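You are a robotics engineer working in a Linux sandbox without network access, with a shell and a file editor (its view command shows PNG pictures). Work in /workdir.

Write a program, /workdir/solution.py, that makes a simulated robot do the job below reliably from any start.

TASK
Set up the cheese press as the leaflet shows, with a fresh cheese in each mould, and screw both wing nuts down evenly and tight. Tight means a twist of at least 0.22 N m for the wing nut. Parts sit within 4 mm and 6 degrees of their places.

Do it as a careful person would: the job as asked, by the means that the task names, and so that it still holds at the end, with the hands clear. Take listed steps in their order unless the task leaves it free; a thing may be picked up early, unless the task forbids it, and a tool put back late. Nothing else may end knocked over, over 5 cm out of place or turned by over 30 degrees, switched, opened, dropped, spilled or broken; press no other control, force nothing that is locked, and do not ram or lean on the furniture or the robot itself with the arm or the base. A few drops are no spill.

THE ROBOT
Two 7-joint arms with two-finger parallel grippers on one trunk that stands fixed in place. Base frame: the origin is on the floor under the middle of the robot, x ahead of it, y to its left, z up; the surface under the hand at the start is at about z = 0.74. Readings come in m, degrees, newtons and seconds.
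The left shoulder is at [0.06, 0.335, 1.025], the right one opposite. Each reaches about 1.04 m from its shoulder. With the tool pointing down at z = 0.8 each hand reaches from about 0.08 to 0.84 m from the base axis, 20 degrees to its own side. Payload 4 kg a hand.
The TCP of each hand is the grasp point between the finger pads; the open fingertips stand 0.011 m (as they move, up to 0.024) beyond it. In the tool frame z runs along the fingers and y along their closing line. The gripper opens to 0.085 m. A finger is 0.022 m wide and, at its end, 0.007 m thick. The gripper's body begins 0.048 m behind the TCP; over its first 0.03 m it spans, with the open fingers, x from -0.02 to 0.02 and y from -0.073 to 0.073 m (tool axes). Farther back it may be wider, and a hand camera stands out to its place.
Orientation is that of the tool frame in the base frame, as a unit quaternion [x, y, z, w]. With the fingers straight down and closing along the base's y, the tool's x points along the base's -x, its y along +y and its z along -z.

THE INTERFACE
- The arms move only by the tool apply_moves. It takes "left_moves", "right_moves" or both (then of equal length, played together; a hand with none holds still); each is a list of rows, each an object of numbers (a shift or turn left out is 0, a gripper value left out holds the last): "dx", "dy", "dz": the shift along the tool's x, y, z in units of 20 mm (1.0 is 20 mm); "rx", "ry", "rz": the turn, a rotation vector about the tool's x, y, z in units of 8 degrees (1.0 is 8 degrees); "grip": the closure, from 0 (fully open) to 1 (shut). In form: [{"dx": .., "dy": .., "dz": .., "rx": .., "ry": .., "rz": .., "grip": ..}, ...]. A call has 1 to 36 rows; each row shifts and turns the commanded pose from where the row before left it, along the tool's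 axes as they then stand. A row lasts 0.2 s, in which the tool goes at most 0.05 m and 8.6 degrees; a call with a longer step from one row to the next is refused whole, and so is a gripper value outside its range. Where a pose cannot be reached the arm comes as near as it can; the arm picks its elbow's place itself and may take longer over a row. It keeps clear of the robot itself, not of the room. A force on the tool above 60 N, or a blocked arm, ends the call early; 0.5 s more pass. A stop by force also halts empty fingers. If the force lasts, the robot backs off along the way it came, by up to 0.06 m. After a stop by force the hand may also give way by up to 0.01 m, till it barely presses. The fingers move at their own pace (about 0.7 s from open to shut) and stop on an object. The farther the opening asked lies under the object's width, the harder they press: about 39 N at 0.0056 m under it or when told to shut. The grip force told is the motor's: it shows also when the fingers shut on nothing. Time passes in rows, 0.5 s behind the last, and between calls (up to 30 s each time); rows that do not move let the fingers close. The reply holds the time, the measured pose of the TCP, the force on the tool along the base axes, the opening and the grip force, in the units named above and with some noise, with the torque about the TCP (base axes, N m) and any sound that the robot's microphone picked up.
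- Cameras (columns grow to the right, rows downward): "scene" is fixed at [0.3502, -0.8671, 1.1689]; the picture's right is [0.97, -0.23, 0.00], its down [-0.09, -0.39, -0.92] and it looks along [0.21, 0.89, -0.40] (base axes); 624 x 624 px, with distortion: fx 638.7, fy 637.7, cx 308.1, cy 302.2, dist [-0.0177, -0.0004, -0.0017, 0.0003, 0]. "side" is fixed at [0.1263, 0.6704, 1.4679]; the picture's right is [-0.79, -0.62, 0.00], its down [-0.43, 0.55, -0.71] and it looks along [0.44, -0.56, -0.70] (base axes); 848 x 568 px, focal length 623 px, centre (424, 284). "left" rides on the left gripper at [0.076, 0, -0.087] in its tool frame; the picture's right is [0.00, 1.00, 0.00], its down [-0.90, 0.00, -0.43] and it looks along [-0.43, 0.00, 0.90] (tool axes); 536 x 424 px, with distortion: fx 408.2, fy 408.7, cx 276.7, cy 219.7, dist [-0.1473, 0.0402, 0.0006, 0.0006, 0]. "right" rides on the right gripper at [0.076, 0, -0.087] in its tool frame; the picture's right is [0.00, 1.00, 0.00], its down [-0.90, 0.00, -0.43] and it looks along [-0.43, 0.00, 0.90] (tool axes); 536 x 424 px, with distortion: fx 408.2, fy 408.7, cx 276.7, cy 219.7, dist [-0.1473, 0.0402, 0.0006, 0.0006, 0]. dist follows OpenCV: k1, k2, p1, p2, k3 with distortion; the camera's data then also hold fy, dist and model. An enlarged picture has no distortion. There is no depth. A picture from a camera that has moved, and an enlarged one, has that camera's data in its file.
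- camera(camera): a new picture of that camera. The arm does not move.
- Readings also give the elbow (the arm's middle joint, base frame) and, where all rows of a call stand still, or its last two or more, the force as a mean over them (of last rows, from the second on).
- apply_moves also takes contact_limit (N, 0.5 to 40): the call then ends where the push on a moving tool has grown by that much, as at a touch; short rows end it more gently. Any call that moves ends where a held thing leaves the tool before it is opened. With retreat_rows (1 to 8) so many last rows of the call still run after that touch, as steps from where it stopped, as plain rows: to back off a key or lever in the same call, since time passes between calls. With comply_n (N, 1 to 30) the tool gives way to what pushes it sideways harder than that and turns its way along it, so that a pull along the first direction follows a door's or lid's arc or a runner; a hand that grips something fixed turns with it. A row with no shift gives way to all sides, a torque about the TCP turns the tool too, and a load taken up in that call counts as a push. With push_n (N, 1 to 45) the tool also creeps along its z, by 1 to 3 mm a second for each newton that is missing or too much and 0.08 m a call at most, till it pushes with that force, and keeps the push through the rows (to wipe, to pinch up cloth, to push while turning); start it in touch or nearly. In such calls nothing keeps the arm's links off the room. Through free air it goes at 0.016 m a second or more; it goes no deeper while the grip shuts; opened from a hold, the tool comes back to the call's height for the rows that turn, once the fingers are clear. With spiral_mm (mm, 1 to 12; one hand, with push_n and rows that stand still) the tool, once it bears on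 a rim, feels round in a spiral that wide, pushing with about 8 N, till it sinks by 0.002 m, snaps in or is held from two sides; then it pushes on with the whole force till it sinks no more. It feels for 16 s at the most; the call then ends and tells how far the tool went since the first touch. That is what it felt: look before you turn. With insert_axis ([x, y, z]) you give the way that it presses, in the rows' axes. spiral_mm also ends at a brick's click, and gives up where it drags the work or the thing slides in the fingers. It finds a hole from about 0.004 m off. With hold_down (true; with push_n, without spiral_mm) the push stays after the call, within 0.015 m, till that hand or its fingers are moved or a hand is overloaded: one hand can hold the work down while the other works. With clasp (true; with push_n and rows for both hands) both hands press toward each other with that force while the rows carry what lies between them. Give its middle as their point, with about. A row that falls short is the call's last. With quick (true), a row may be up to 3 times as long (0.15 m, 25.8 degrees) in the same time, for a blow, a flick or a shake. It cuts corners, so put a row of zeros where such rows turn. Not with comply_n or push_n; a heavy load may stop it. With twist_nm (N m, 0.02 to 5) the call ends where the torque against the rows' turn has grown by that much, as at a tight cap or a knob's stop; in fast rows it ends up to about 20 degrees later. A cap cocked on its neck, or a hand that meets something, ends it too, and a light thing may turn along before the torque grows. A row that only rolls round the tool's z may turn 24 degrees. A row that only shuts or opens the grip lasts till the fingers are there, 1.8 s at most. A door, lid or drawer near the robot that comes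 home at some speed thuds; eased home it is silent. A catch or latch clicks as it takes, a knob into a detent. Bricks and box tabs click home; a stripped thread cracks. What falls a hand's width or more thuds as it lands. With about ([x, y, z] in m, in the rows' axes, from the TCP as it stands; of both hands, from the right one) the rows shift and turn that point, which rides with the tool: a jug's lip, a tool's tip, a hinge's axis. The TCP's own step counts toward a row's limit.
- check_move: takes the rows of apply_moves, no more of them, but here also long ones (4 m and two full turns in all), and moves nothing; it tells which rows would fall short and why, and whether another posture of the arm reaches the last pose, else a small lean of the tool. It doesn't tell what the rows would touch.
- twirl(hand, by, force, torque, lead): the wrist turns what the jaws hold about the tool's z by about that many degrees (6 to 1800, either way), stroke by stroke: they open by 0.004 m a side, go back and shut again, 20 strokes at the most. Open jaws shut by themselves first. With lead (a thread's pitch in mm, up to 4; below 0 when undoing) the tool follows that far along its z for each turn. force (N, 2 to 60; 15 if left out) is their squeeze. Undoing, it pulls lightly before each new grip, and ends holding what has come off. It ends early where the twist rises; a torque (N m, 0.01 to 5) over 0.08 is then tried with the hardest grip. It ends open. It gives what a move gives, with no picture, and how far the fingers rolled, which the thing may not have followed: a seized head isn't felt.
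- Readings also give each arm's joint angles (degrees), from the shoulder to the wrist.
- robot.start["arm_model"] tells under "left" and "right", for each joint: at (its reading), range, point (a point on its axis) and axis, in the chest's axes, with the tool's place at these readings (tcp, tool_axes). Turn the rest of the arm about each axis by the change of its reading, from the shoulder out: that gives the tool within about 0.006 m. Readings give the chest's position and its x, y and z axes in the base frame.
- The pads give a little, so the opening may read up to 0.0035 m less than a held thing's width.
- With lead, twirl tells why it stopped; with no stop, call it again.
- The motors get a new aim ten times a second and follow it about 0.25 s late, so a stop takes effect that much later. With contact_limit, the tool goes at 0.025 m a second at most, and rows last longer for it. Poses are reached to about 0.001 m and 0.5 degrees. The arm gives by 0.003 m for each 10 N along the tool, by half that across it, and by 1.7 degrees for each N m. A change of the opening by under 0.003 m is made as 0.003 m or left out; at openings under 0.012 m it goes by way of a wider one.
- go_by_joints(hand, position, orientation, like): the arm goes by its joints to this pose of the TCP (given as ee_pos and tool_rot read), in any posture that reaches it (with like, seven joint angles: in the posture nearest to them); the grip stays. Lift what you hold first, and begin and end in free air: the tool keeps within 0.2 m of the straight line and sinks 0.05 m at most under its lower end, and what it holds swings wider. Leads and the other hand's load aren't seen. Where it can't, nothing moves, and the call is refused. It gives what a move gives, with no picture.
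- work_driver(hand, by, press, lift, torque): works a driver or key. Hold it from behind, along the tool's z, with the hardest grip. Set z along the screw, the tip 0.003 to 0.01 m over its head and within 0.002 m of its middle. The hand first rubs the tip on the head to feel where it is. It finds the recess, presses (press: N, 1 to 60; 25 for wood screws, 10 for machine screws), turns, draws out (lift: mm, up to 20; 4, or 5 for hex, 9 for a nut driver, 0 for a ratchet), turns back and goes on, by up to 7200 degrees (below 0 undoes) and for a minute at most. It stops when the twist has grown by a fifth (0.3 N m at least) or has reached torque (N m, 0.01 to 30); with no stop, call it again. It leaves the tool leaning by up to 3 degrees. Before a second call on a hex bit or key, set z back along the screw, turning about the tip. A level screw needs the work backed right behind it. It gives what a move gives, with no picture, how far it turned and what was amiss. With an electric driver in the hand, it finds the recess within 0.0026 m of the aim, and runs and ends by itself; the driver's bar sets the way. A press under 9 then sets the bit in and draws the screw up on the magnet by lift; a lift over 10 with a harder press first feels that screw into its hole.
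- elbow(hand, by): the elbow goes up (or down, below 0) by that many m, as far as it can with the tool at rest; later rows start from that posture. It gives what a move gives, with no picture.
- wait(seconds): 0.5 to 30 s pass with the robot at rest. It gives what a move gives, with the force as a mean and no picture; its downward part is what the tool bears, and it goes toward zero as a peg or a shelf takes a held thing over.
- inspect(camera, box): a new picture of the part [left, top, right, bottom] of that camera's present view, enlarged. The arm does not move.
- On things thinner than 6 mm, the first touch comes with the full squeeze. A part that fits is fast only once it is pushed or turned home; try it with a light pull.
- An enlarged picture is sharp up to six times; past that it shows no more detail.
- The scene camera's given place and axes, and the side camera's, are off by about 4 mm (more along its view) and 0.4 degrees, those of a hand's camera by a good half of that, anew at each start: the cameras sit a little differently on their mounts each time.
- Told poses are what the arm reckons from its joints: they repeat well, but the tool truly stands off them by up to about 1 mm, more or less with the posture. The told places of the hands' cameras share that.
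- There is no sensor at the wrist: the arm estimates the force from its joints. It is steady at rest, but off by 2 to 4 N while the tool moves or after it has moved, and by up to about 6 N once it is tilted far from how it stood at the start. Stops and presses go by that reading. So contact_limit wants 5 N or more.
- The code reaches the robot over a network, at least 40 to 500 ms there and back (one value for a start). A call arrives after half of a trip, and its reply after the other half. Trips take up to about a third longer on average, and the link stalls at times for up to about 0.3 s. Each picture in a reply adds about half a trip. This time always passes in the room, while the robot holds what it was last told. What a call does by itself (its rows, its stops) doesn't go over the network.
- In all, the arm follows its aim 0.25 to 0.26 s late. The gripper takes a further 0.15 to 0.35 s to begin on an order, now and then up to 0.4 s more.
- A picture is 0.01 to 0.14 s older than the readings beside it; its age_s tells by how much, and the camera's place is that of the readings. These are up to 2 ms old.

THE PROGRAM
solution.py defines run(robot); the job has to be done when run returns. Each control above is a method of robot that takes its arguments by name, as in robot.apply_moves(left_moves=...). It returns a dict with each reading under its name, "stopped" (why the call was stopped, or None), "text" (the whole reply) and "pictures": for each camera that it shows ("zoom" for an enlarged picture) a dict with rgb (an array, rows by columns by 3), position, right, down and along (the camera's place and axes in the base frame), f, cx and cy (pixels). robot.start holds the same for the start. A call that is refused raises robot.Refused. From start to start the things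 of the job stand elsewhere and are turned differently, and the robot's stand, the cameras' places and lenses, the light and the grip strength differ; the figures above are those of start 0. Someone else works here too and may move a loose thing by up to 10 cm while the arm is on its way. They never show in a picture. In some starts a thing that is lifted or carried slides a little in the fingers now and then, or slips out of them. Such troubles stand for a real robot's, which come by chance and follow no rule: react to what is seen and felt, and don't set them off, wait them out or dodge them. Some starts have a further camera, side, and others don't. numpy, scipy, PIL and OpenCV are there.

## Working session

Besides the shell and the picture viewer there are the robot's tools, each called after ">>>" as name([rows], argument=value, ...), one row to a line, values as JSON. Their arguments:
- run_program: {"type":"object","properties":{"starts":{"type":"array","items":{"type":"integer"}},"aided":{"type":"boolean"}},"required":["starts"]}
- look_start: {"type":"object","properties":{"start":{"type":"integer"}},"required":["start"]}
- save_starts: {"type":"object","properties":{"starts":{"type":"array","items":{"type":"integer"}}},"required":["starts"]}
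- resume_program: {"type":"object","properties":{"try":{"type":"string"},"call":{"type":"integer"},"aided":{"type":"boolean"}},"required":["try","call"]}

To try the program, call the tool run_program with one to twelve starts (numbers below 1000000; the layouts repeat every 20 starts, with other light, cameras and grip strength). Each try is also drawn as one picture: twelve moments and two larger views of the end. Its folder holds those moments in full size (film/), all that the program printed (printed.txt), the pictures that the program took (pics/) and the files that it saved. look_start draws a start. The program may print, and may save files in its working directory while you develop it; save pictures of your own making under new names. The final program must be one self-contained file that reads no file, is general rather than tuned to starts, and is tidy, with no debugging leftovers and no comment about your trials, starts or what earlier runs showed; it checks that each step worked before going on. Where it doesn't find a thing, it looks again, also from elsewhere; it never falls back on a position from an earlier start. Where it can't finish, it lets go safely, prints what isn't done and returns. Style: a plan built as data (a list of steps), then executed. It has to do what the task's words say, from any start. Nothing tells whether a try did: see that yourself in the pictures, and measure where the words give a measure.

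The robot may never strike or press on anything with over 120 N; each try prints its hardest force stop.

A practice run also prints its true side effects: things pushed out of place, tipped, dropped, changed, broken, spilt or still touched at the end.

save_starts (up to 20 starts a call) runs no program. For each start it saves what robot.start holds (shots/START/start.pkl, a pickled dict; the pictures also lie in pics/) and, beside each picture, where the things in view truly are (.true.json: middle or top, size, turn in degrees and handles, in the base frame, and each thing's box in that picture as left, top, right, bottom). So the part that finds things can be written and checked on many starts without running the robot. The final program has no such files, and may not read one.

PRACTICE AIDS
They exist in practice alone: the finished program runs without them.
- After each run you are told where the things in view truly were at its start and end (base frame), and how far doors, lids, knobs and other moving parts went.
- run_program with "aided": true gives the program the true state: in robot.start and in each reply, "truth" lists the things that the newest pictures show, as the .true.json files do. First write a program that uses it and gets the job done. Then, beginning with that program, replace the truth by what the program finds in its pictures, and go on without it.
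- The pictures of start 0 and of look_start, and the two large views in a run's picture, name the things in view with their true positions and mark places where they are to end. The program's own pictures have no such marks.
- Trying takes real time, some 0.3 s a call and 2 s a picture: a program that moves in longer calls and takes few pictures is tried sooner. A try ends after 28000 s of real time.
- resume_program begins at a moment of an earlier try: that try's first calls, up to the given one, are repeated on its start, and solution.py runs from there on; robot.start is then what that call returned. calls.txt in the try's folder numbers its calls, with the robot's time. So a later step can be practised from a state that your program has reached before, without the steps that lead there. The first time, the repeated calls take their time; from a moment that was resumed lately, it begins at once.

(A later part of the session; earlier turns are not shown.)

```bash
cd /workdir; ls; wc -l src/*
```

```text
dev
pics
runs
shots
solution.py
src
src_030
src_034
src_035
src_038
src_041
src_043
src_044
start0
   255 src/a_geometry.py
   191 src/b_parts.py
   306 src/c_vision.py
   300 src/d_arm.py
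   259 src/e_room.py
   211 src/f_planner.py
   265 src/g_pilot.py
   367 src/h_job.py
  2154 total
# Notes (cheese press)
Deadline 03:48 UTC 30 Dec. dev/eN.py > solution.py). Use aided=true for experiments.
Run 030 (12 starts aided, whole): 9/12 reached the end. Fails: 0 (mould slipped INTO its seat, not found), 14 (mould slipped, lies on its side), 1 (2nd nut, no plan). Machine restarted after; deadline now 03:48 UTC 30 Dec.
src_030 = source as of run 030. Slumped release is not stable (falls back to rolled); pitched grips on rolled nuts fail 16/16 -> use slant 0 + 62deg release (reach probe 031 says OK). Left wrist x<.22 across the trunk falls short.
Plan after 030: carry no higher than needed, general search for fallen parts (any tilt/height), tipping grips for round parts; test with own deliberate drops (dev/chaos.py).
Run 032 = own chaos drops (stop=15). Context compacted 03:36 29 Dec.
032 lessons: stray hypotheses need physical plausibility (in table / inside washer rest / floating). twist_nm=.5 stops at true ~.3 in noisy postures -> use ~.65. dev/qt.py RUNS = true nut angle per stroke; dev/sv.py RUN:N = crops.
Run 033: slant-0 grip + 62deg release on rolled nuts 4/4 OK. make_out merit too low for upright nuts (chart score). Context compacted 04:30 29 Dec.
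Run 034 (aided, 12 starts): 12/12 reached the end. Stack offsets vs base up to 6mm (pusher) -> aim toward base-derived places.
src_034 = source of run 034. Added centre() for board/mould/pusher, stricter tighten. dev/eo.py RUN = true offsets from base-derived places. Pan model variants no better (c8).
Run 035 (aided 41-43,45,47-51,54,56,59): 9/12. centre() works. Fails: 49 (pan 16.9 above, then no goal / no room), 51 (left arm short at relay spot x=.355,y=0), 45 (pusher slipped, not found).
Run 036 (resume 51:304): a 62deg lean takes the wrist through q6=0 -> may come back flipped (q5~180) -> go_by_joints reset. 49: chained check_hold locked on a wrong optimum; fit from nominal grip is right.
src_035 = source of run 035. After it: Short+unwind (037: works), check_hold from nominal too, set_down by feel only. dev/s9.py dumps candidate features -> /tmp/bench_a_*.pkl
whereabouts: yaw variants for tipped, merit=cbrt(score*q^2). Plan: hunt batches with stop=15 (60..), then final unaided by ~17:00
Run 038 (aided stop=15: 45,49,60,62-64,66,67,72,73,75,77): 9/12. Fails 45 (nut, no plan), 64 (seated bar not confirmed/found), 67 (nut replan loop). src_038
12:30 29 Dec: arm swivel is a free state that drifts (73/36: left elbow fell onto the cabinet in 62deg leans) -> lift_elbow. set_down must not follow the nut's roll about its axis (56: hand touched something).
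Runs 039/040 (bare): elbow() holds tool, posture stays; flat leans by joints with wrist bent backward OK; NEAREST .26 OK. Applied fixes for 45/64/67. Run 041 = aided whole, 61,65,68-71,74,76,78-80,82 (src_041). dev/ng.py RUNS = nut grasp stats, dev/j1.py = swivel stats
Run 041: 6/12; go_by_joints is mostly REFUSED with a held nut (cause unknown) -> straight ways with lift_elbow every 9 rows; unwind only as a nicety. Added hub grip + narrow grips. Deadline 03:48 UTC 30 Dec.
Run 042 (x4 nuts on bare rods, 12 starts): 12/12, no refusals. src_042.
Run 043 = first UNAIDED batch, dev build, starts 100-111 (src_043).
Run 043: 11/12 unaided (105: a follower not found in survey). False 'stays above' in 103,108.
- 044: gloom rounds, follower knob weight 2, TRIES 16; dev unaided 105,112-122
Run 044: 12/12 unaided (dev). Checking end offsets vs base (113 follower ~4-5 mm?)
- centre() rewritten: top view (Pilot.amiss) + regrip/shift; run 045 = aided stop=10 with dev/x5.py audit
```

```bash
cd /workdir; cat src/h_job*
```

```text
# -------------------------------------------------------------------------------------- the job

# Where a part belongs: on which side, at which place in which part's frame, and by which parts it is aimed.
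Seat = namedtuple("Seat", "kind side support at guides floors entry drop swing")

FORK, FORK_HEIGHT, FORK_PLAY, FORK_LEAD = 0.022, 0.007, 38.8, 12.0
WRIST_SWEEP = 135


class Job:
    """The steps of the job. After a Trouble, each can be taken up again from the state that it left."""

    def __init__(self, robot):
        self.pilot = Pilot(robot)
        self.room, self.hands = self.pilot.room, self.pilot.hands
        self.failures, self.misses = [], 0

    def planner(self, thing):
        return Planner(self.room, self.hands, thing, self.failures)

    def take_stock(self):
        for hand in self.hands:
            hand.rise(max(0, 1.09 - hand.aim.p[2]), 0.03)
            hand.calibrate()
        missing = self.pilot.search([thing for thing in self.room.things if not thing.pose])
        names = [thing.kind.name for thing in missing if thing.kind is not LEAFLET]
        if names:
            raise GiveUp("nowhere to be seen: " + ", ".join(names))
        self.room.add_rods()

    # ---- picking up

    def choose(self, seat):
        """The next carry toward the seat: of a part that is in the way, or else of the one that is easiest."""
        carries = [self.planner(thing).next_carry(self.goal_of(seat))
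                   for thing in self.room.loose(seat.kind) if thing.pose]
        if not any(carries):
            raise GiveUp(f"no hand can get at the {seat.kind.name}")
        return min(filter(None, carries), key=lambda carry: (carry.thing.last_seen is None, carry.cost))

    def pick_up(self, carry):
        """Takes the part, unless a close look shows it too far off for the grip that was planned."""
        hand, thing, grip, jaws = carry.hand, carry.thing, carry.grip, carry.grip.jaws
        rest, tool = thing.rest, carry.pick @ grip.tool
        self.failures.append(tool)
        vantage = self.pilot.vantage(hand, tool.shifted(APPROACH * Z), [thing], OVER_PARTS, jaws.opening)
        self.pilot.travel(hand, vantage, jaws.opening)
        if thing.awry:
            self.pilot.examine([hand.look()[0]], thing)
        else:
            self.pilot.locate([hand.look()[0]], thing, 0.007, 10)
        part = likest(thing.kind, thing.pose, carry.pick, rest)
        tool = part @ grip.tool
        if norm(part.p - carry.pick.p) > 0.007 or norm(turn_of(part.R.T @ carry.pick.R)) > 9:
            self.failures.pop()
            return False
        as_planned = thing.rest is rest or (thing.rest is NUT_LYING and rest is NUT_ROLLED)
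        if not as_planned or not self.room.obstacles([thing]).allow(tool, jaws.opening):
            return False
        self.pilot.come_over(hand, tool)
        if hand.feel(tool, 8) > 0.002:
            raise Trouble(f"the fingers met something on their way to the {thing.kind.name}")
        if not hand.grasp(jaws):
            width = hand.opening
            hand.open_to(jaws.opening)
            if width < jaws.width / 2:
                raise Missing(thing)
            raise Trouble(f"the fingers shut to {width / MM:.1f} mm on the {thing.kind.name}")
        hand.load = Load(thing, grip, grip.tool.inverse().shifted(hand.pose.local(tool.p) * (1, 0, 1)))
        thing.lose()
        self.failures.pop()
        hand.rise(APPROACH)
        return True

    # ---- putting down

    def goal_of(self, seat):
        support = self.room.part(seat.support, seat.side).pose
        return Goal(support @ Pose(seat.at), UPRIGHT, seat.entry, seat.drop, seat.swing, True)

    def line_up(self, hand, goal, seat):
        """Looks at the part and its seat together, from above each of the seat's floors, and corrects the goal."""
        turn, views = self.goal_of(seat).pose.inverse() @ goal.pose, []
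        for floor in seat.floors:
            hover = resting_pose(goal, hand.load.pose).shifted((goal.entry + HOVER) * Z)
            guides = [self.room.nearest(kind, hover.p) for kind in seat.guides]
            self.pilot.travel(hand, self.pilot.vantage(hand, hover, guides, floor))
            view, tool = hand.look()
            if not self.pilot.check_hold(hand, view, tool):
                raise Trouble(f"the {seat.kind.name} is not made out between the fingers")
            views.append(view)
            for guide in guides:
                self.pilot.locate(views, guide)
            goal = goal._replace(pose=self.goal_of(seat).pose @ turn)
        return goal

    def nudged(self, pose, hand):
        """After a miss, the aim is varied a little; the crossbar's about the rod that the camera sees."""
        if self.misses == 1:
            return pose
        if hand.load.thing.kind is BAR and self.misses < 4:
            rod = self.room.nearest(ROD_END, hand.pose(hand.mount.p))
            return pose.turned(0.45 * (-1) ** self.misses * Z, rod.pose.p)
        return pose.shifted(0.001 * spin(Z, 120 * self.misses)[:, 0])

    def lower(self, hand, goal):
        """Feels the part down into place and sees that it does not catch on an edge."""
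        kind, rest = hand.load.thing.kind, resting_pose(goal, hand.load.pose)
        self.pilot.come_over(hand, rest)
        for height, allowed in [(goal.entry - 0.007, 0.003), (0, 0.006)] if goal.entry > 0.015 else [(0, 0.003)]:
            if hand.feel(rest.shifted((height - 0.0006) * Z)) > 0.0022 and kind in (WASHER, NUT):
                hand.wriggle()
                rod = self.room.nearest(ROD_END, goal.pose.p)
                self.room.place(rod, rod.pose.shifted(level(hand.pose(hand.load.pose.p) - rod.pose.p)))
            view, tool = hand.look()
            self.pilot.check_hold(hand, view, tool)
            above = ((tool @ hand.load.pose)(kind.shape.skin) - goal.pose(kind.shape.skin))[:, 2] - goal.drop - height
            if above.max() > allowed:
                raise Trouble(f"the {kind.name} stays {above.max() / MM:.1f} mm above its place")
            if kind is BAR and self.pilot.off_the_rods(view, tool @ hand.load.pose):
                raise Trouble("the crossbar is not on both rods")

    def centre(self, hand, thing, side, tool, jaws):
        """Takes a part again at the pose where it was let go, and shifts it within its play to its place
        over the base, so that the plays of the parts do not add up."""
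        for _ in range(3):
            shift, turn = self.pilot.amiss(hand, thing, side)
            if not 0.0014 < norm(shift) + STACK * np.radians(abs(turn)) < 0.009:
                return
            self.pilot.travel(hand, tool.shifted(0.03 * Z), jaws.release)
            if hand.feel(tool) < 0.002 and hand.grasp(jaws):
                hand.rise(0.002)
                hand.feel(tool.turned(turn * Z, thing.pose.p).shifted(shift))
                moved = Pose(tool.p + level(hand.pose.p - tool.p), spin(Z, turn) @ tool.R)
                thing.pose, tool = moved @ tool.inverse() @ thing.pose, moved
            hand.open_to(jaws.release)
            hand.rise(0.03)

    def let_go(self, hand, goal):
        thing, grip, held = hand.load
        pose = levelled(hand.pose @ held, goal.rest)
        thing.pose = pose.shifted((goal.pose.p[2] - pose.p[2]) * Z)
        thing.rest, hand.load = goal.rest, None
        hand.open_to(grip.jaws.release)
        hand.rise(0.03)
        return thing

    def set_down(self, hand, goal):
        """Puts the held part on the table; the hand makes up for a slide in the fingers if it has the room."""
        rest = resting_pose(goal, hand.load.grip.tool.inverse())
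        self.failures.append(rest)
        self.pilot.travel(hand, rest.shifted((OVER_PARTS - TABLE) * Z))
        self.pilot.check_hold(hand, *hand.look())
        thing, grip, held = hand.load
        corrected = resting_pose(goal, held @ Pose(R=spin(Z, -turn_of(grip.tool.R @ held.R)[2])))
        if self.room.obstacles().allow(corrected, grip.jaws.release):
            rest = corrected
        rest = rest.shifted(-0.0006 * Z)
        self.pilot.come_over(hand, rest)
        if hand.feel(rest) > 0.003 and hand.feel(rest) > 0.012:
            raise Trouble(f"the {thing.kind.name} met something on its way down to the table")
        self.failures.pop()
        self.let_go(hand, goal)

    def seated(self, thing, seat):
        """Counts a loose part to the press if it sits in the seat."""
        place = self.goal_of(seat).pose
        if not thing.pose or norm(level(thing.pose.p - place.p)) > 0.0045:
            return False
        turn = wrap(thing.pose.yaw - place.yaw, thing.kind.period) if thing.kind.period and not seat.swing else 0
        if not -0.006 < thing.pose.p[2] - place.p[2] < 0.003 or max(abs(turn), thing.pose.tilt) > 5:
            return False
        thing.pose = Pose.flat(*thing.pose.p[:2], place.p[2], likest(thing.kind, thing.pose, place).yaw)
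        thing.rest, thing.awry = UPRIGHT, False
        self.room.add_to_press(thing)
        return True

    def confirm(self, hand, thing, seat, tool):
        """Sees that the part which was let go sits in its place; if it seems not to, looks from another side too."""
        self.pilot.travel(hand, self.pilot.vantage(hand, tool.shifted(0.03 * Z), [thing], TABLE))
        views, expected = [hand.look()[0]], thing.pose
        with contextlib.suppress(Missing):
            self.pilot.examine(views, thing)
            if self.seated(thing, seat):
                return
        thing.pose, thing.rest, thing.awry = expected, UPRIGHT, False
        views.append(self.pilot.look_closely(thing, 130 if yaw_and_lean(hand.aim.R)[0] < 0 else 230))
        self.pilot.examine(views, thing)
        if not self.seated(thing, seat):
            raise Trouble(f"the {thing.kind.name} does not sit in its place")

    def fit_part(self, seat):
        """Brings a part to its seat, by way of the table if it has to be turned or to change hands."""
        for _ in range(10):
            hand = next((hand for hand in self.hands if hand.load), None)
            if hand:
                thing, grip, held = hand.load
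                _, goal = self.planner(thing).best_goal(hand, grip, held, [self.goal_of(seat)])
                if not goal or self.misses >= 4:
                    goal = self.planner(thing).spot_for_load(hand)
            else:
                parts = self.room.loose(seat.kind)
                if self.pilot.search([thing for thing in parts if not thing.pose]):
                    raise GiveUp(f"a {seat.kind.name} is nowhere to be seen")
                if any(self.seated(thing, seat) for thing in parts):
                    return
                carry = self.choose(seat)
                hand, goal, self.misses = carry.hand, carry.goal, 0
                if not self.pick_up(carry):
                    continue
            if not goal.fine:
                self.set_down(hand, goal)
                continue
            self.misses += 1
            goal = self.line_up(hand, goal, seat)
            self.lower(hand, goal._replace(pose=self.nudged(goal.pose, hand)))
            if seat.swing:
                hand.screw_on(seat.swing)
                return self.room.add_to_press(self.let_go(hand, goal))
            tool, jaws = Pose(hand.pose.p, hand.aim.R), hand.load.grip.jaws
            thing = self.let_go(hand, goal)
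            if seat.kind in (BOARD, MOULD, PUSHER):
                self.centre(hand, thing, seat.side, tool, jaws)
            return self.confirm(hand, thing, seat, tool)
        raise Trouble(f"the {seat.kind.name} gets no nearer to its place")

    # ---- screwing down

    def fork_pose(self, hand, nut):
        """The nearly shut fingers astride the nut's wings, with room for a long turn of the wrist."""
        hub = nut.pose.p + (FORK_HEIGHT + 0.006) * Z
        poses = [hand.leaned(Pose(hub + (fingertip(FORK) - 0.006) * Z, pointing(nut.pose.yaw - FORK_LEAD + half)), hub)
                 for half in (0, 180)]
        return max(poses, key=lambda pose: (hand.heading(pose) - WRIST_SWEEP) % 360)

    def stroke(self, nut, degrees, pace, twist):
        """Drives the nut round by at most so many degrees; gives the twist that stopped it (or 0) and the turn."""
        reach = {hand: norm(hand.arm(self.fork_pose(hand, nut))) for hand in self.hands}
        hand = min(self.hands, key=lambda hand: max(0.68, reach[hand]) + 0.001 * hand.parked)
        self.pilot.travel(hand, self.fork_pose(hand, nut).shifted(0.024 * Z), FORK)
        self.pilot.locate([hand.look()[0]], nut, 0.004, 25)
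        fork = self.fork_pose(hand, nut)
        if hand.feel(fork) > 0.003:
            raise Trouble("the fingers do not get astride the wing nut")
        slack = FORK_PLAY - FORK_LEAD
        degrees = min(degrees, hand.heading(fork) + WRIST_SWEEP - slack)
        hand.play(hand.roll(slack - 6, 8))
        free = hand.torque[2]
        stopped = hand.play(hand.roll(degrees + 6, pace), twist_nm=twist)
        loaded = hand.torque[2]
        rolled = wrap(yaw_and_lean(fork.R)[0] - yaw_and_lean(hand.pose.R)[0] - 150) + 150
        turned = max(0, rolled - slack)
        nut.pose = nut.pose.turned(-turned * Z).shifted(-turned / 360 * THREAD_PITCH * Z)
        eased = hand.roll(-12, 6)
        hand.play(eased + hand.way(eased[-1], eased[-1].shifted(0.024 * Z), step=0.012))
        return loaded - (free + hand.torque[2]) / 2 if stopped else 0.0, turned

    def run_down(self, side):
        """Spins a nut down to just above its washer."""
        nut, height = self.room.part(NUT, side), self.room.part(WASHER, side).pose.p[2] + 0.0046
        while (degrees := (nut.pose.p[2] - height) / THREAD_PITCH * 360) > 30:
            twist, _ = self.stroke(nut, degrees, 20, 0.6)
            if twist:
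                raise Trouble("the wing nut met a twist on its way down")

    def tighten(self, degrees, pace, twist, give, times):
        """Drives the nuts by turns, till each has so many times borne most of the twist and given way only so far."""
        firm = {side: [] for side in BOTH}
        for _ in range(16):
            for side, twists in firm.items():
                borne, turned = self.stroke(self.room.part(NUT, side), degrees, pace, twist)
                if borne > 0.6 * twist and turned < give:
                    twists.append(borne)
            if all(len(twists) >= times for twists in firm.values()):
                return print("twist at the nuts: " + ", ".join(f"{max(twists):.2f} N m" for twists in firm.values()))
        raise GiveUp("the wing nuts do not get tight")

    def stand_clear(self):
        for hand in self.hands:
            self.pilot.park(hand)

    # ---- when something goes wrong

    def recover(self, trouble):
        """Backs off from the work, and forgets what has turned out wrong."""
        for hand in self.hands:
            if hand.load and isinstance(trouble, Slipped):
                thing, grip, held = hand.load
                thing.lose((hand.pose @ held).p)
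                hand.load = None
                hand.open_to(grip.jaws.opening)
            if isinstance(trouble, Short) and trouble.hand is hand:
                hand.unwind()
            elif hand.aim.p[2] < OVER_PRESS + 0.1 and not isinstance(trouble, Missing):
                hand.rise(0.04)
        if isinstance(trouble, Missing) and trouble.thing.fitted:
            self.pilot.find_press()
        elif isinstance(trouble, Missing):
            trouble.thing.lose()

    def perform(self, step, setbacks):
        trouble = None
        for _ in range(TRIES):
            try:
                if trouble:
                    self.recover(trouble)
                return step.action(self, *step.details)
            except setbacks as setback:
                trouble = setback
                print(f"{step.words}: {trouble}")
        raise GiveUp(f"it went wrong {TRIES} times")

    def put_load_down(self):
        for hand in self.hands:
            if hand.load:
                self.set_down(hand, self.planner(hand.load.thing).spot_for_load(hand))
        self.stand_clear()


# ------------------------------------------------------------------------------------- the plan

Step = namedtuple("Step", "words action details")

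TRIES = 16
SIDES = {-1: "right ", 0: "", 1: "left "}


def fittings(kind, sides, support, x, z, entry, guides=None, floors=(TABLE,), drop=0, swing=0):
    """The steps that fit a part on each side, with the lengths in millimetres."""
    guides = guides or [support]
    seats = [Seat(kind, side, support, (side * x * MM, 0, z * MM), guides, floors, entry * MM, drop * MM, swing)
             for side in sides]
    return [Step(f"fit the {SIDES[seat.side]}{kind.name}", Job.fit_part, [seat]) for seat in seats]


MIDDLE, BOTH = (0,), (-1, 1)
PLAN = [
    Step("find the parts", Job.take_stock, []),
    *fittings(PAN, MIDDLE, BASE, x=0, z=26, entry=8, floors=(OVER_PRESS, TABLE)),
    *fittings(BOARD, MIDDLE, PAN, x=0, z=4, entry=16),
    *fittings(MOULD, BOTH, BOARD, x=46, z=8, entry=5),
    *fittings(CHEESE, BOTH, MOULD, x=0, z=0, entry=27, drop=23),
    *fittings(FOLLOWER, BOTH, MOULD, x=0, z=44, entry=6),
    *fittings(PUSHER, BOTH, FOLLOWER, x=0, z=12, entry=19),
    *fittings(BAR, MIDDLE, BASE, x=0, z=124, entry=34, guides=[BASE, ROD_END]),
    *fittings(WASHER, BOTH, ROD_END, x=0, z=-14, entry=8, drop=6, guides=[BAR, ROD_END]),
    *fittings(NUT, BOTH, ROD_END, x=0, z=-3.4, entry=4, swing=120, guides=[WASHER, ROD_END]),
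    *[Step(f"run the {SIDES[side]}wing nut down", Job.run_down, [side]) for side in BOTH],
    Step("draw both nuts snug", Job.tighten, [100, 3, 0.35, 180, 1]),
    Step("tighten both nuts", Job.tighten, [40, 1.2, 0.62, 18, 2]),
    Step("take the hands away", Job.stand_clear, []),
]


def run(robot):
    job, setbacks = Job(robot), (Trouble, robot.Refused, ValueError, cv2.error)
    for number, step in enumerate(PLAN):
        try:
            job.perform(step, setbacks)
        except GiveUp as reason:
            print(f"Giving up: {reason}. Not done: " + "; ".join(left.words for left in PLAN[number:]))
            with contextlib.suppress(GiveUp):
                job.perform(Step("let go", Job.put_load_down, []), setbacks)
            return
    print("The press is set up and both wing nuts are tight.")
```

```bash
cd /workdir; cat src/g_pilot*
```

```text
# ---------------------------------------------------------------------- getting about and looking

OVER_PARTS, OVER_PRESS = TABLE + 0.058, TABLE + ROD_TOP + 0.007
STRAIGHT_DOWN = 25.5
SURVEY = (0.40, 0.14), (0.68, 0.14), (0.68, 0.42), (0.40, 0.42)
# Each round looks from so far ahead and outward of the last, asks for less, and allows for a deeper shade.
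SURVEY_ROUNDS = (0, 0, 0.33, 1), (-0.06, 0.07, 0.29, 2), (0.03, -0.08, 0.25, 3)
SIDESTEPS = sorted(itertools.product((0, 0.02, 0.045, -0.025), (0, -0.03, 0.03, -0.07, 0.07)), key=norm)
CONVINCING, LIKELY, CLEAR = 0.33, 0.47, 0.55
# How far a held part may turn about its own axes: as a rule, and when it has slid.
PLAY = {PAN: [(0, 0, 0.5), (0, 0, 1.5)], BAR: [(0, 0, 0.5), (0, 0, 1.5)],
        BOARD: [(0, 0, 3), (0, 0, 9)], NUT: [(0, 7, 5), (0, 8, 20)]}


class Missing(Trouble):
    """A thing is not where it was last seen."""

    def __init__(self, thing):
        super().__init__(f"the {thing.kind.name} is not where it was")
        self.thing = thing


class Pilot:
    """Takes the hands round the room without touching anything, and keeps the room up to date."""

    def __init__(self, robot):
        self.hands = Hand(robot, "left", 1), Hand(robot, "right", -1)
        self.room, self.poor_views = Room(), []

    def legs(self, hand, goal):
        """Up, across and down; a load is carried no higher than it takes to clear what is in its way."""
        obstacles, turn = self.room.obstacles(), hand.turn_to(goal)
        spare = min(0.02, (norm(level(goal.p - hand.aim.p)) + 0.003 * abs(turn)) / 5)
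        poses = list(map(hand.line(hand.aim, goal, turn), SHARES))
        line = np.array([pose.p for pose in poses])
        points = line + (self.room.detour(line) if hand.load else 0)
        if hand.load:
            points[:, 2] = line[:, 2].min()
        spares = np.minimum(spare, 0.007 + norm(points[:, None, :2] - points[[0, -1], :2]).min(1) / 6)
        needs = [hand.raised(Pose(point, pose.R), obstacles, TABLE + 2 * spare, least).p[2]
                 for point, pose, least in zip(points, poses, spares)]
        needs[0], needs[-1] = max(needs[0], line[0, 2]), max(needs[-1], line[-1, 2])
        points[:, 2] = (needs - (norm(points[:, None, :2] - points[:, :2]) - 0.035).clip(0)).max(1)
        start, end = Pose(points[0], hand.aim.R), Pose(points[-1], goal.R)
        legs = [hand.way(hand.aim, start, step=0.025), hand.way(hand.aim, goal, turn, detour=points - line),
                hand.way(end, goal, step=0.016)]
        return [leg for leg, rise in zip(legs, (start.p - hand.aim.p, Z, end.p - goal.p)) if rise[2] > 1e-6]

    def follow(self, hand, goal, opening):
        """Goes to a pose with the elbow kept up; where the tool leans far, it halts on the way to lift it."""
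        poses = [pose for leg in self.legs(hand, goal) for pose in leg + leg[-1:]]
        stretch = 9 if max(goal.R[2, 2], hand.aim.R[2, 2]) > -0.82 else len(poses)
        for first in range(0, len(poses), stretch):
            hand.play(poses[first:first + stretch], opening)
            hand.lift_elbow()

    def go(self, hand, goal, opening=None):
        """Goes to a pose. An empty hand whose arm is wound up, before the way or after it, unwinds it first."""
        far = norm(goal.p - hand.aim.p) > 0.12 or norm(turn_of(hand.aim.R.T @ goal.R)) > 25
        for again in (False, True):
            if far and hand.contorted and not hand.load and hand.posture(goal)[5] > 25:
                hand.unwind()
            elif again:
                break
            self.follow(hand, goal, opening)

    def come_over(self, hand, goal):
        """Goes to stand above a pose, if it is more than a small correction away."""
        if norm(level(goal.p - hand.aim.p)) > 0.006:
            self.go(hand, goal.shifted(max(0, hand.aim.p[2] - goal.p[2]) * Z))

    def park(self, hand):
        if not hand.parked:
            self.go(hand, Pose((0.38, 0.44 * hand.side, 1.06), pointing(180)))
            hand.parked = True

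    def travel(self, hand, goal, opening=None):
        """Goes to a pose with the other hand out of the way."""
        for other in self.hands:
            if other is not hand:
                self.park(other)
        self.go(hand, goal, opening)

    def vantage(self, hand, work, things, floor, opening=None):
        """A clear pose near the place of work from which the camera tells best where the things are."""
        obstacles, ahead = self.room.obstacles(), unit(level(-work.R[:, 0]))
        best = np.inf, None
        for back, aside in SIDESTEPS:
            tool = work.shifted(aside * np.cross(Z, ahead) - back * ahead)
            cost = 0.006 * np.hypot(back, aside)
            if cost > best[0] - 0.0006:
                break
            tool = hand.leaned(hand.raised(tool, obstacles, floor, 0.002, opening))
            sight = Sight(hand.lens, tool @ hand.mount, hand.in_the_way(tool, opening))
            cost += 0.002 * sum(norm(sight.camera.p - place) < 0.018 for place in self.poor_views)
            for thing in things:
                free = on_table(thing.kind, thing.rest, 0.005, 3)
                trace = Trace(sight, thing.kind.shape, thing.pose, free, self.room.screens(thing))
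                seen = trace.weights.sum() / thing.kind.shape.edges[:, 6].sum()
                cost += (3 * doubt_of(thing.kind.shape, thing.pose, free, trace.firmness())
                         + 0.005 * norm(sight.camera.p - thing.pose.p) + 0.003 * max(0, 0.5 - seen)) / len(things)
            best = min(best, (cost, tool), key=lambda option: option[0])
        return best[1]

    def locate(self, views, thing, shift=0.005, turn=3):
        """Corrects a thing's pose from views, the newest of which has to show it."""
        shape, screens, options = thing.kind.shape, self.room.screens(thing), []
        for leeway, merit in (1, 1.15), (2.5, 1):
            for rest in (NUT_LYING, NUT_SLUMPED) if thing.rest.tilt else (thing.rest,):
                guess = thing.pose @ thing.rest.inverse() @ rest
                free = on_table(thing.kind, rest, leeway * shift, leeway * turn)
                if rest is NUT_LYING:
                    free = np.vstack([free, freedom(turns=[20 * guess.R[:, 2]])])
                found = fit(views[-1:], shape, guess, free, screens)
                options.append((merit * found.quality, found, rest))
            _, found, rest = max(options, key=lambda option: option[0])
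            if found.quality > CLEAR:
                break
        if found.quality < CONVINCING or found.doubt > 0.001:
            self.poor_views.append(views[-1].camera.p)
            raise Missing(thing)
        if len(views) > 1:
            found = fit(views, shape, found.pose, on_table(thing.kind, rest, 0.002, 1), screens)
        thing.rest = NUT_ROLLED if rest is NUT_LYING and abs(found.pose.R[2, 0]) > 0.1 else rest
        self.room.place(thing, levelled(found.pose, rest))

    def examine(self, views, thing):
        """Corrects the pose of a loose thing that may not lie as it should."""
        kind, screens = thing.kind, self.room.screens(thing)
        found = fit(views, kind.shape, thing.pose, anyhow(kind, thing.pose, 0.008, 10), screens)
        if not thing.awry:
            plain = fit(views, kind.shape, thing.pose, on_table(kind, thing.rest, 0.005, 6), screens)
            if plain.quality > min(CLEAR, found.quality / 1.25):
                return self.locate(views, thing)
        found = fit(views, kind.shape, found.pose, anyhow(kind, found.pose, 0.005, 8), screens)
        if found.quality < LIKELY or found.doubt > 0.0025 or not self.room.may_lie(thing, found.pose, 0.007):
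            raise Missing(thing)
        thing.lie_awry(found.pose)
        flat = levelled(thing.pose, thing.rest)
        height = flat.p[2] - thing.rest.p[2] - TABLE
        if thing.rest in kind.rests and abs(height) < 0.004 and abs(thing.pose.tilt - thing.rest.tilt) < 12:
            thing.pose, thing.awry = flat.shifted(-height * Z), False

    def look_closely(self, thing, yaw=180):
        """A view of a thing from near by, taken by the empty hand that is nearer to it."""
        hand = min(self.hands, key=lambda hand: (bool(hand.load), norm(hand.shoulder - thing.pose.p)))
        work = Pose(thing.pose.p + 0.06 * Z, pointing(yaw))
        self.travel(hand, self.vantage(hand, work, [thing], OVER_PARTS, 0.07), 0.07)
        return hand.look()[0]

    def check_hold(self, hand, view, tool):
        """Corrects from a view how the part sits in the fingers; tells whether it was made out there."""
        thing, grip, held = hand.load
        taken, (usual, slid) = tool @ grip.tool.inverse(), PLAY.get(thing.kind, [(0, 0, 0)] * 2)
        pinch, (across, closing, down) = taken(grip.point), tool.R.T
        view.screens, options = view.screens[:1], []
        for pose, shift, swing, play, merit in [(tool @ held, 0.002, 1.5, usual, 1.08),
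                                                (tool @ held, 0.008, 12, slid, 1),
                                                (taken.shifted(0.003 * down), 0.008, 12, slid, 1)]:
            turns = [swing * closing] + [turn for turn in (pose.R * play).T if turn.any()]
            free = freedom([shift * across, shift / 2 * down, 0.0006 * closing], turns, pose.p - pinch)
            found = fit([view], thing.kind.shape, pose, free, self.room.screens(thing))
            risen = (pinch - found.pose(grip.point)) @ down > 0.003
            options.append((merit * found.quality * (0.85 if risen else 1), found))
        _, found = max(options, key=lambda option: option[0])
        if found.quality > CONVINCING:
            hand.load = hand.load._replace(pose=tool.inverse() @ found.pose)
        elif hand.squeeze < 1:
            raise Slipped(f"the {thing.kind.name} is no longer between the fingers")
        else:
            self.poor_views.append(view.camera.p)
        view.screens = hand.in_the_way(tool)
        return found.quality > CONVINCING

    def off_the_rods(self, view, bar):
        """Whether a view shows the base swung out from under the crossbar, which is held at this pose."""
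        base = self.room.base
        found = fit([view], BASE.shape, base.pose, on_table(BASE, UPRIGHT, 0.014, 8), self.room.screens(base))
        rods = likest(BASE, found.pose, bar)(RODS)
        return found.quality > CONVINCING and norm((rods - bar(RODS))[:, :2]).max() > 0.012

    def look_down(self, hand, x, y, height, yaw=180, opening=FULL_OPENING):
        """A view from straight above a place."""
        tool = Pose(R=pointing(yaw, STRAIGHT_DOWN))
        self.travel(hand, tool.shifted((x, y, height) - tool(hand.mount.p)), None if hand.load else opening)
        return hand.look()[0]

    def amiss(self, hand, thing, side):
        """The shift and the turn that a part lacks to its place over the base, from one view of both."""
        base, kind = self.room.base, thing.kind
        view = self.look_down(hand, *base.pose(0.06 * Y)[:2], 1.08, base.pose.yaw + 90, None)
        press = fit([view], BASE.shape, base.pose, on_table(BASE, UPRIGHT, 0.005, 2), self.room.screens(base))
        part = fit([view], kind.shape, thing.pose, on_table(kind, UPRIGHT, 0.006, 4), self.room.screens(thing))
        if min(press.quality, part.quality) < CONVINCING:
            return np.zeros(3), 0.0
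        turn = wrap(press.pose.yaw - part.pose.yaw, kind.period) if kind.period else 0.0
        return level(press.pose(side * STACK * X) - part.pose.p), turn

    def make_out(self, thing, find, gloom):
        """Looks closely from two sides at a place where a lost thing may be; tells whether it is there."""
        thing.assume(find)
        middle, foot = thing.middle, thing.skin[:, 2].min() - TABLE
        views = [self.look_closely(thing, yaw) for yaw in (135, 225)]
        thing.pose = None
        finds = self.room.whereabouts(views, thing, middle, 0.04, (foot - 0.03, foot + 0.03), gloom)
        if finds and finds[0].merit > 0.41:
            thing.assume(finds[0])
            with contextlib.suppress(Missing):
                self.examine(views, thing)
                self.room.note_table()
                return True
        thing.pose = None
        return False

    def follow_up(self, thing, finds, gloom=1):
        """Tries the three likeliest places for a lost thing."""
        tried = []
        for find in finds:
            place = find.pose(thing.kind.shape.middle)
            if find.merit > 0.34 and len(tried) < 3 and all(norm(level(place - other)) > 0.035 for other in tried):
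                if self.make_out(thing, find, gloom):
                    return
                tried.append(place)

    def look_round(self, near):
        """Views from above of all round a point."""
        x, y = near[:2].clip((0.33, -0.5), (0.68, 0.5))
        hand = min(self.hands, key=lambda hand: (bool(hand.load), -hand.side * y))
        y = hand.side * max(hand.side * y, -0.15)
        return [self.look_down(hand, x + dx, y + dy, 1.17) for dx, dy in ((-0.05, 0.05), (-0.05, -0.05), (0.03, 0))]

    def search(self, wanted):
        """Looks for things that are not known: first round where they were, then all over, from new places."""
        strays = [thing for thing in wanted if thing.last_seen is not None]
        for thing in strays:
            near, heights = thing.last_seen, (0, thing.last_seen[2] - TABLE + 0.025)
            self.follow_up(thing, self.room.whereabouts(self.look_round(near), thing, near, 0.15, heights))
        for ahead, outward, least, gloom in SURVEY_ROUNDS:
            wanted = [thing for thing in wanted if not thing.pose]
            if wanted:
                views = [self.look_down(hand, x + ahead, (y + outward) * hand.side, 1.19)
                         for hand in self.hands for x, y in SURVEY]
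                self.room.take_stock(views, [thing for thing in wanted if thing not in strays], least, gloom)
                for thing in (thing for thing in wanted if thing in strays):
                    finds = self.room.whereabouts(views, thing, thing.last_seen, 1.0, gloom=gloom)
                    self.follow_up(thing, finds, gloom)
        return [thing for thing in wanted if not thing.pose]

    def find_press(self):
        """Finds the base again, and with it all that stands on it."""
        room, before = self.room, self.room.base.pose
        for hand in self.hands:
            hand.rise(max(0, 1.03 - hand.aim.p[2]))
        views = self.look_round(before.p)
        seats = {part: before.inverse() @ part.pose for part in room.press}
        for part in seats:
            part.pose = None
        finds = [find for find in room.whereabouts(views, room.base, before.p, 0.15)
                 if find.merit > 0.36 and not find.awry]
        for part, seat in seats.items():
            part.pose = (likest(BASE, finds[0].pose, before) if finds else before) @ seat
        if not finds:
            raise Trouble("the press is not made out")
```

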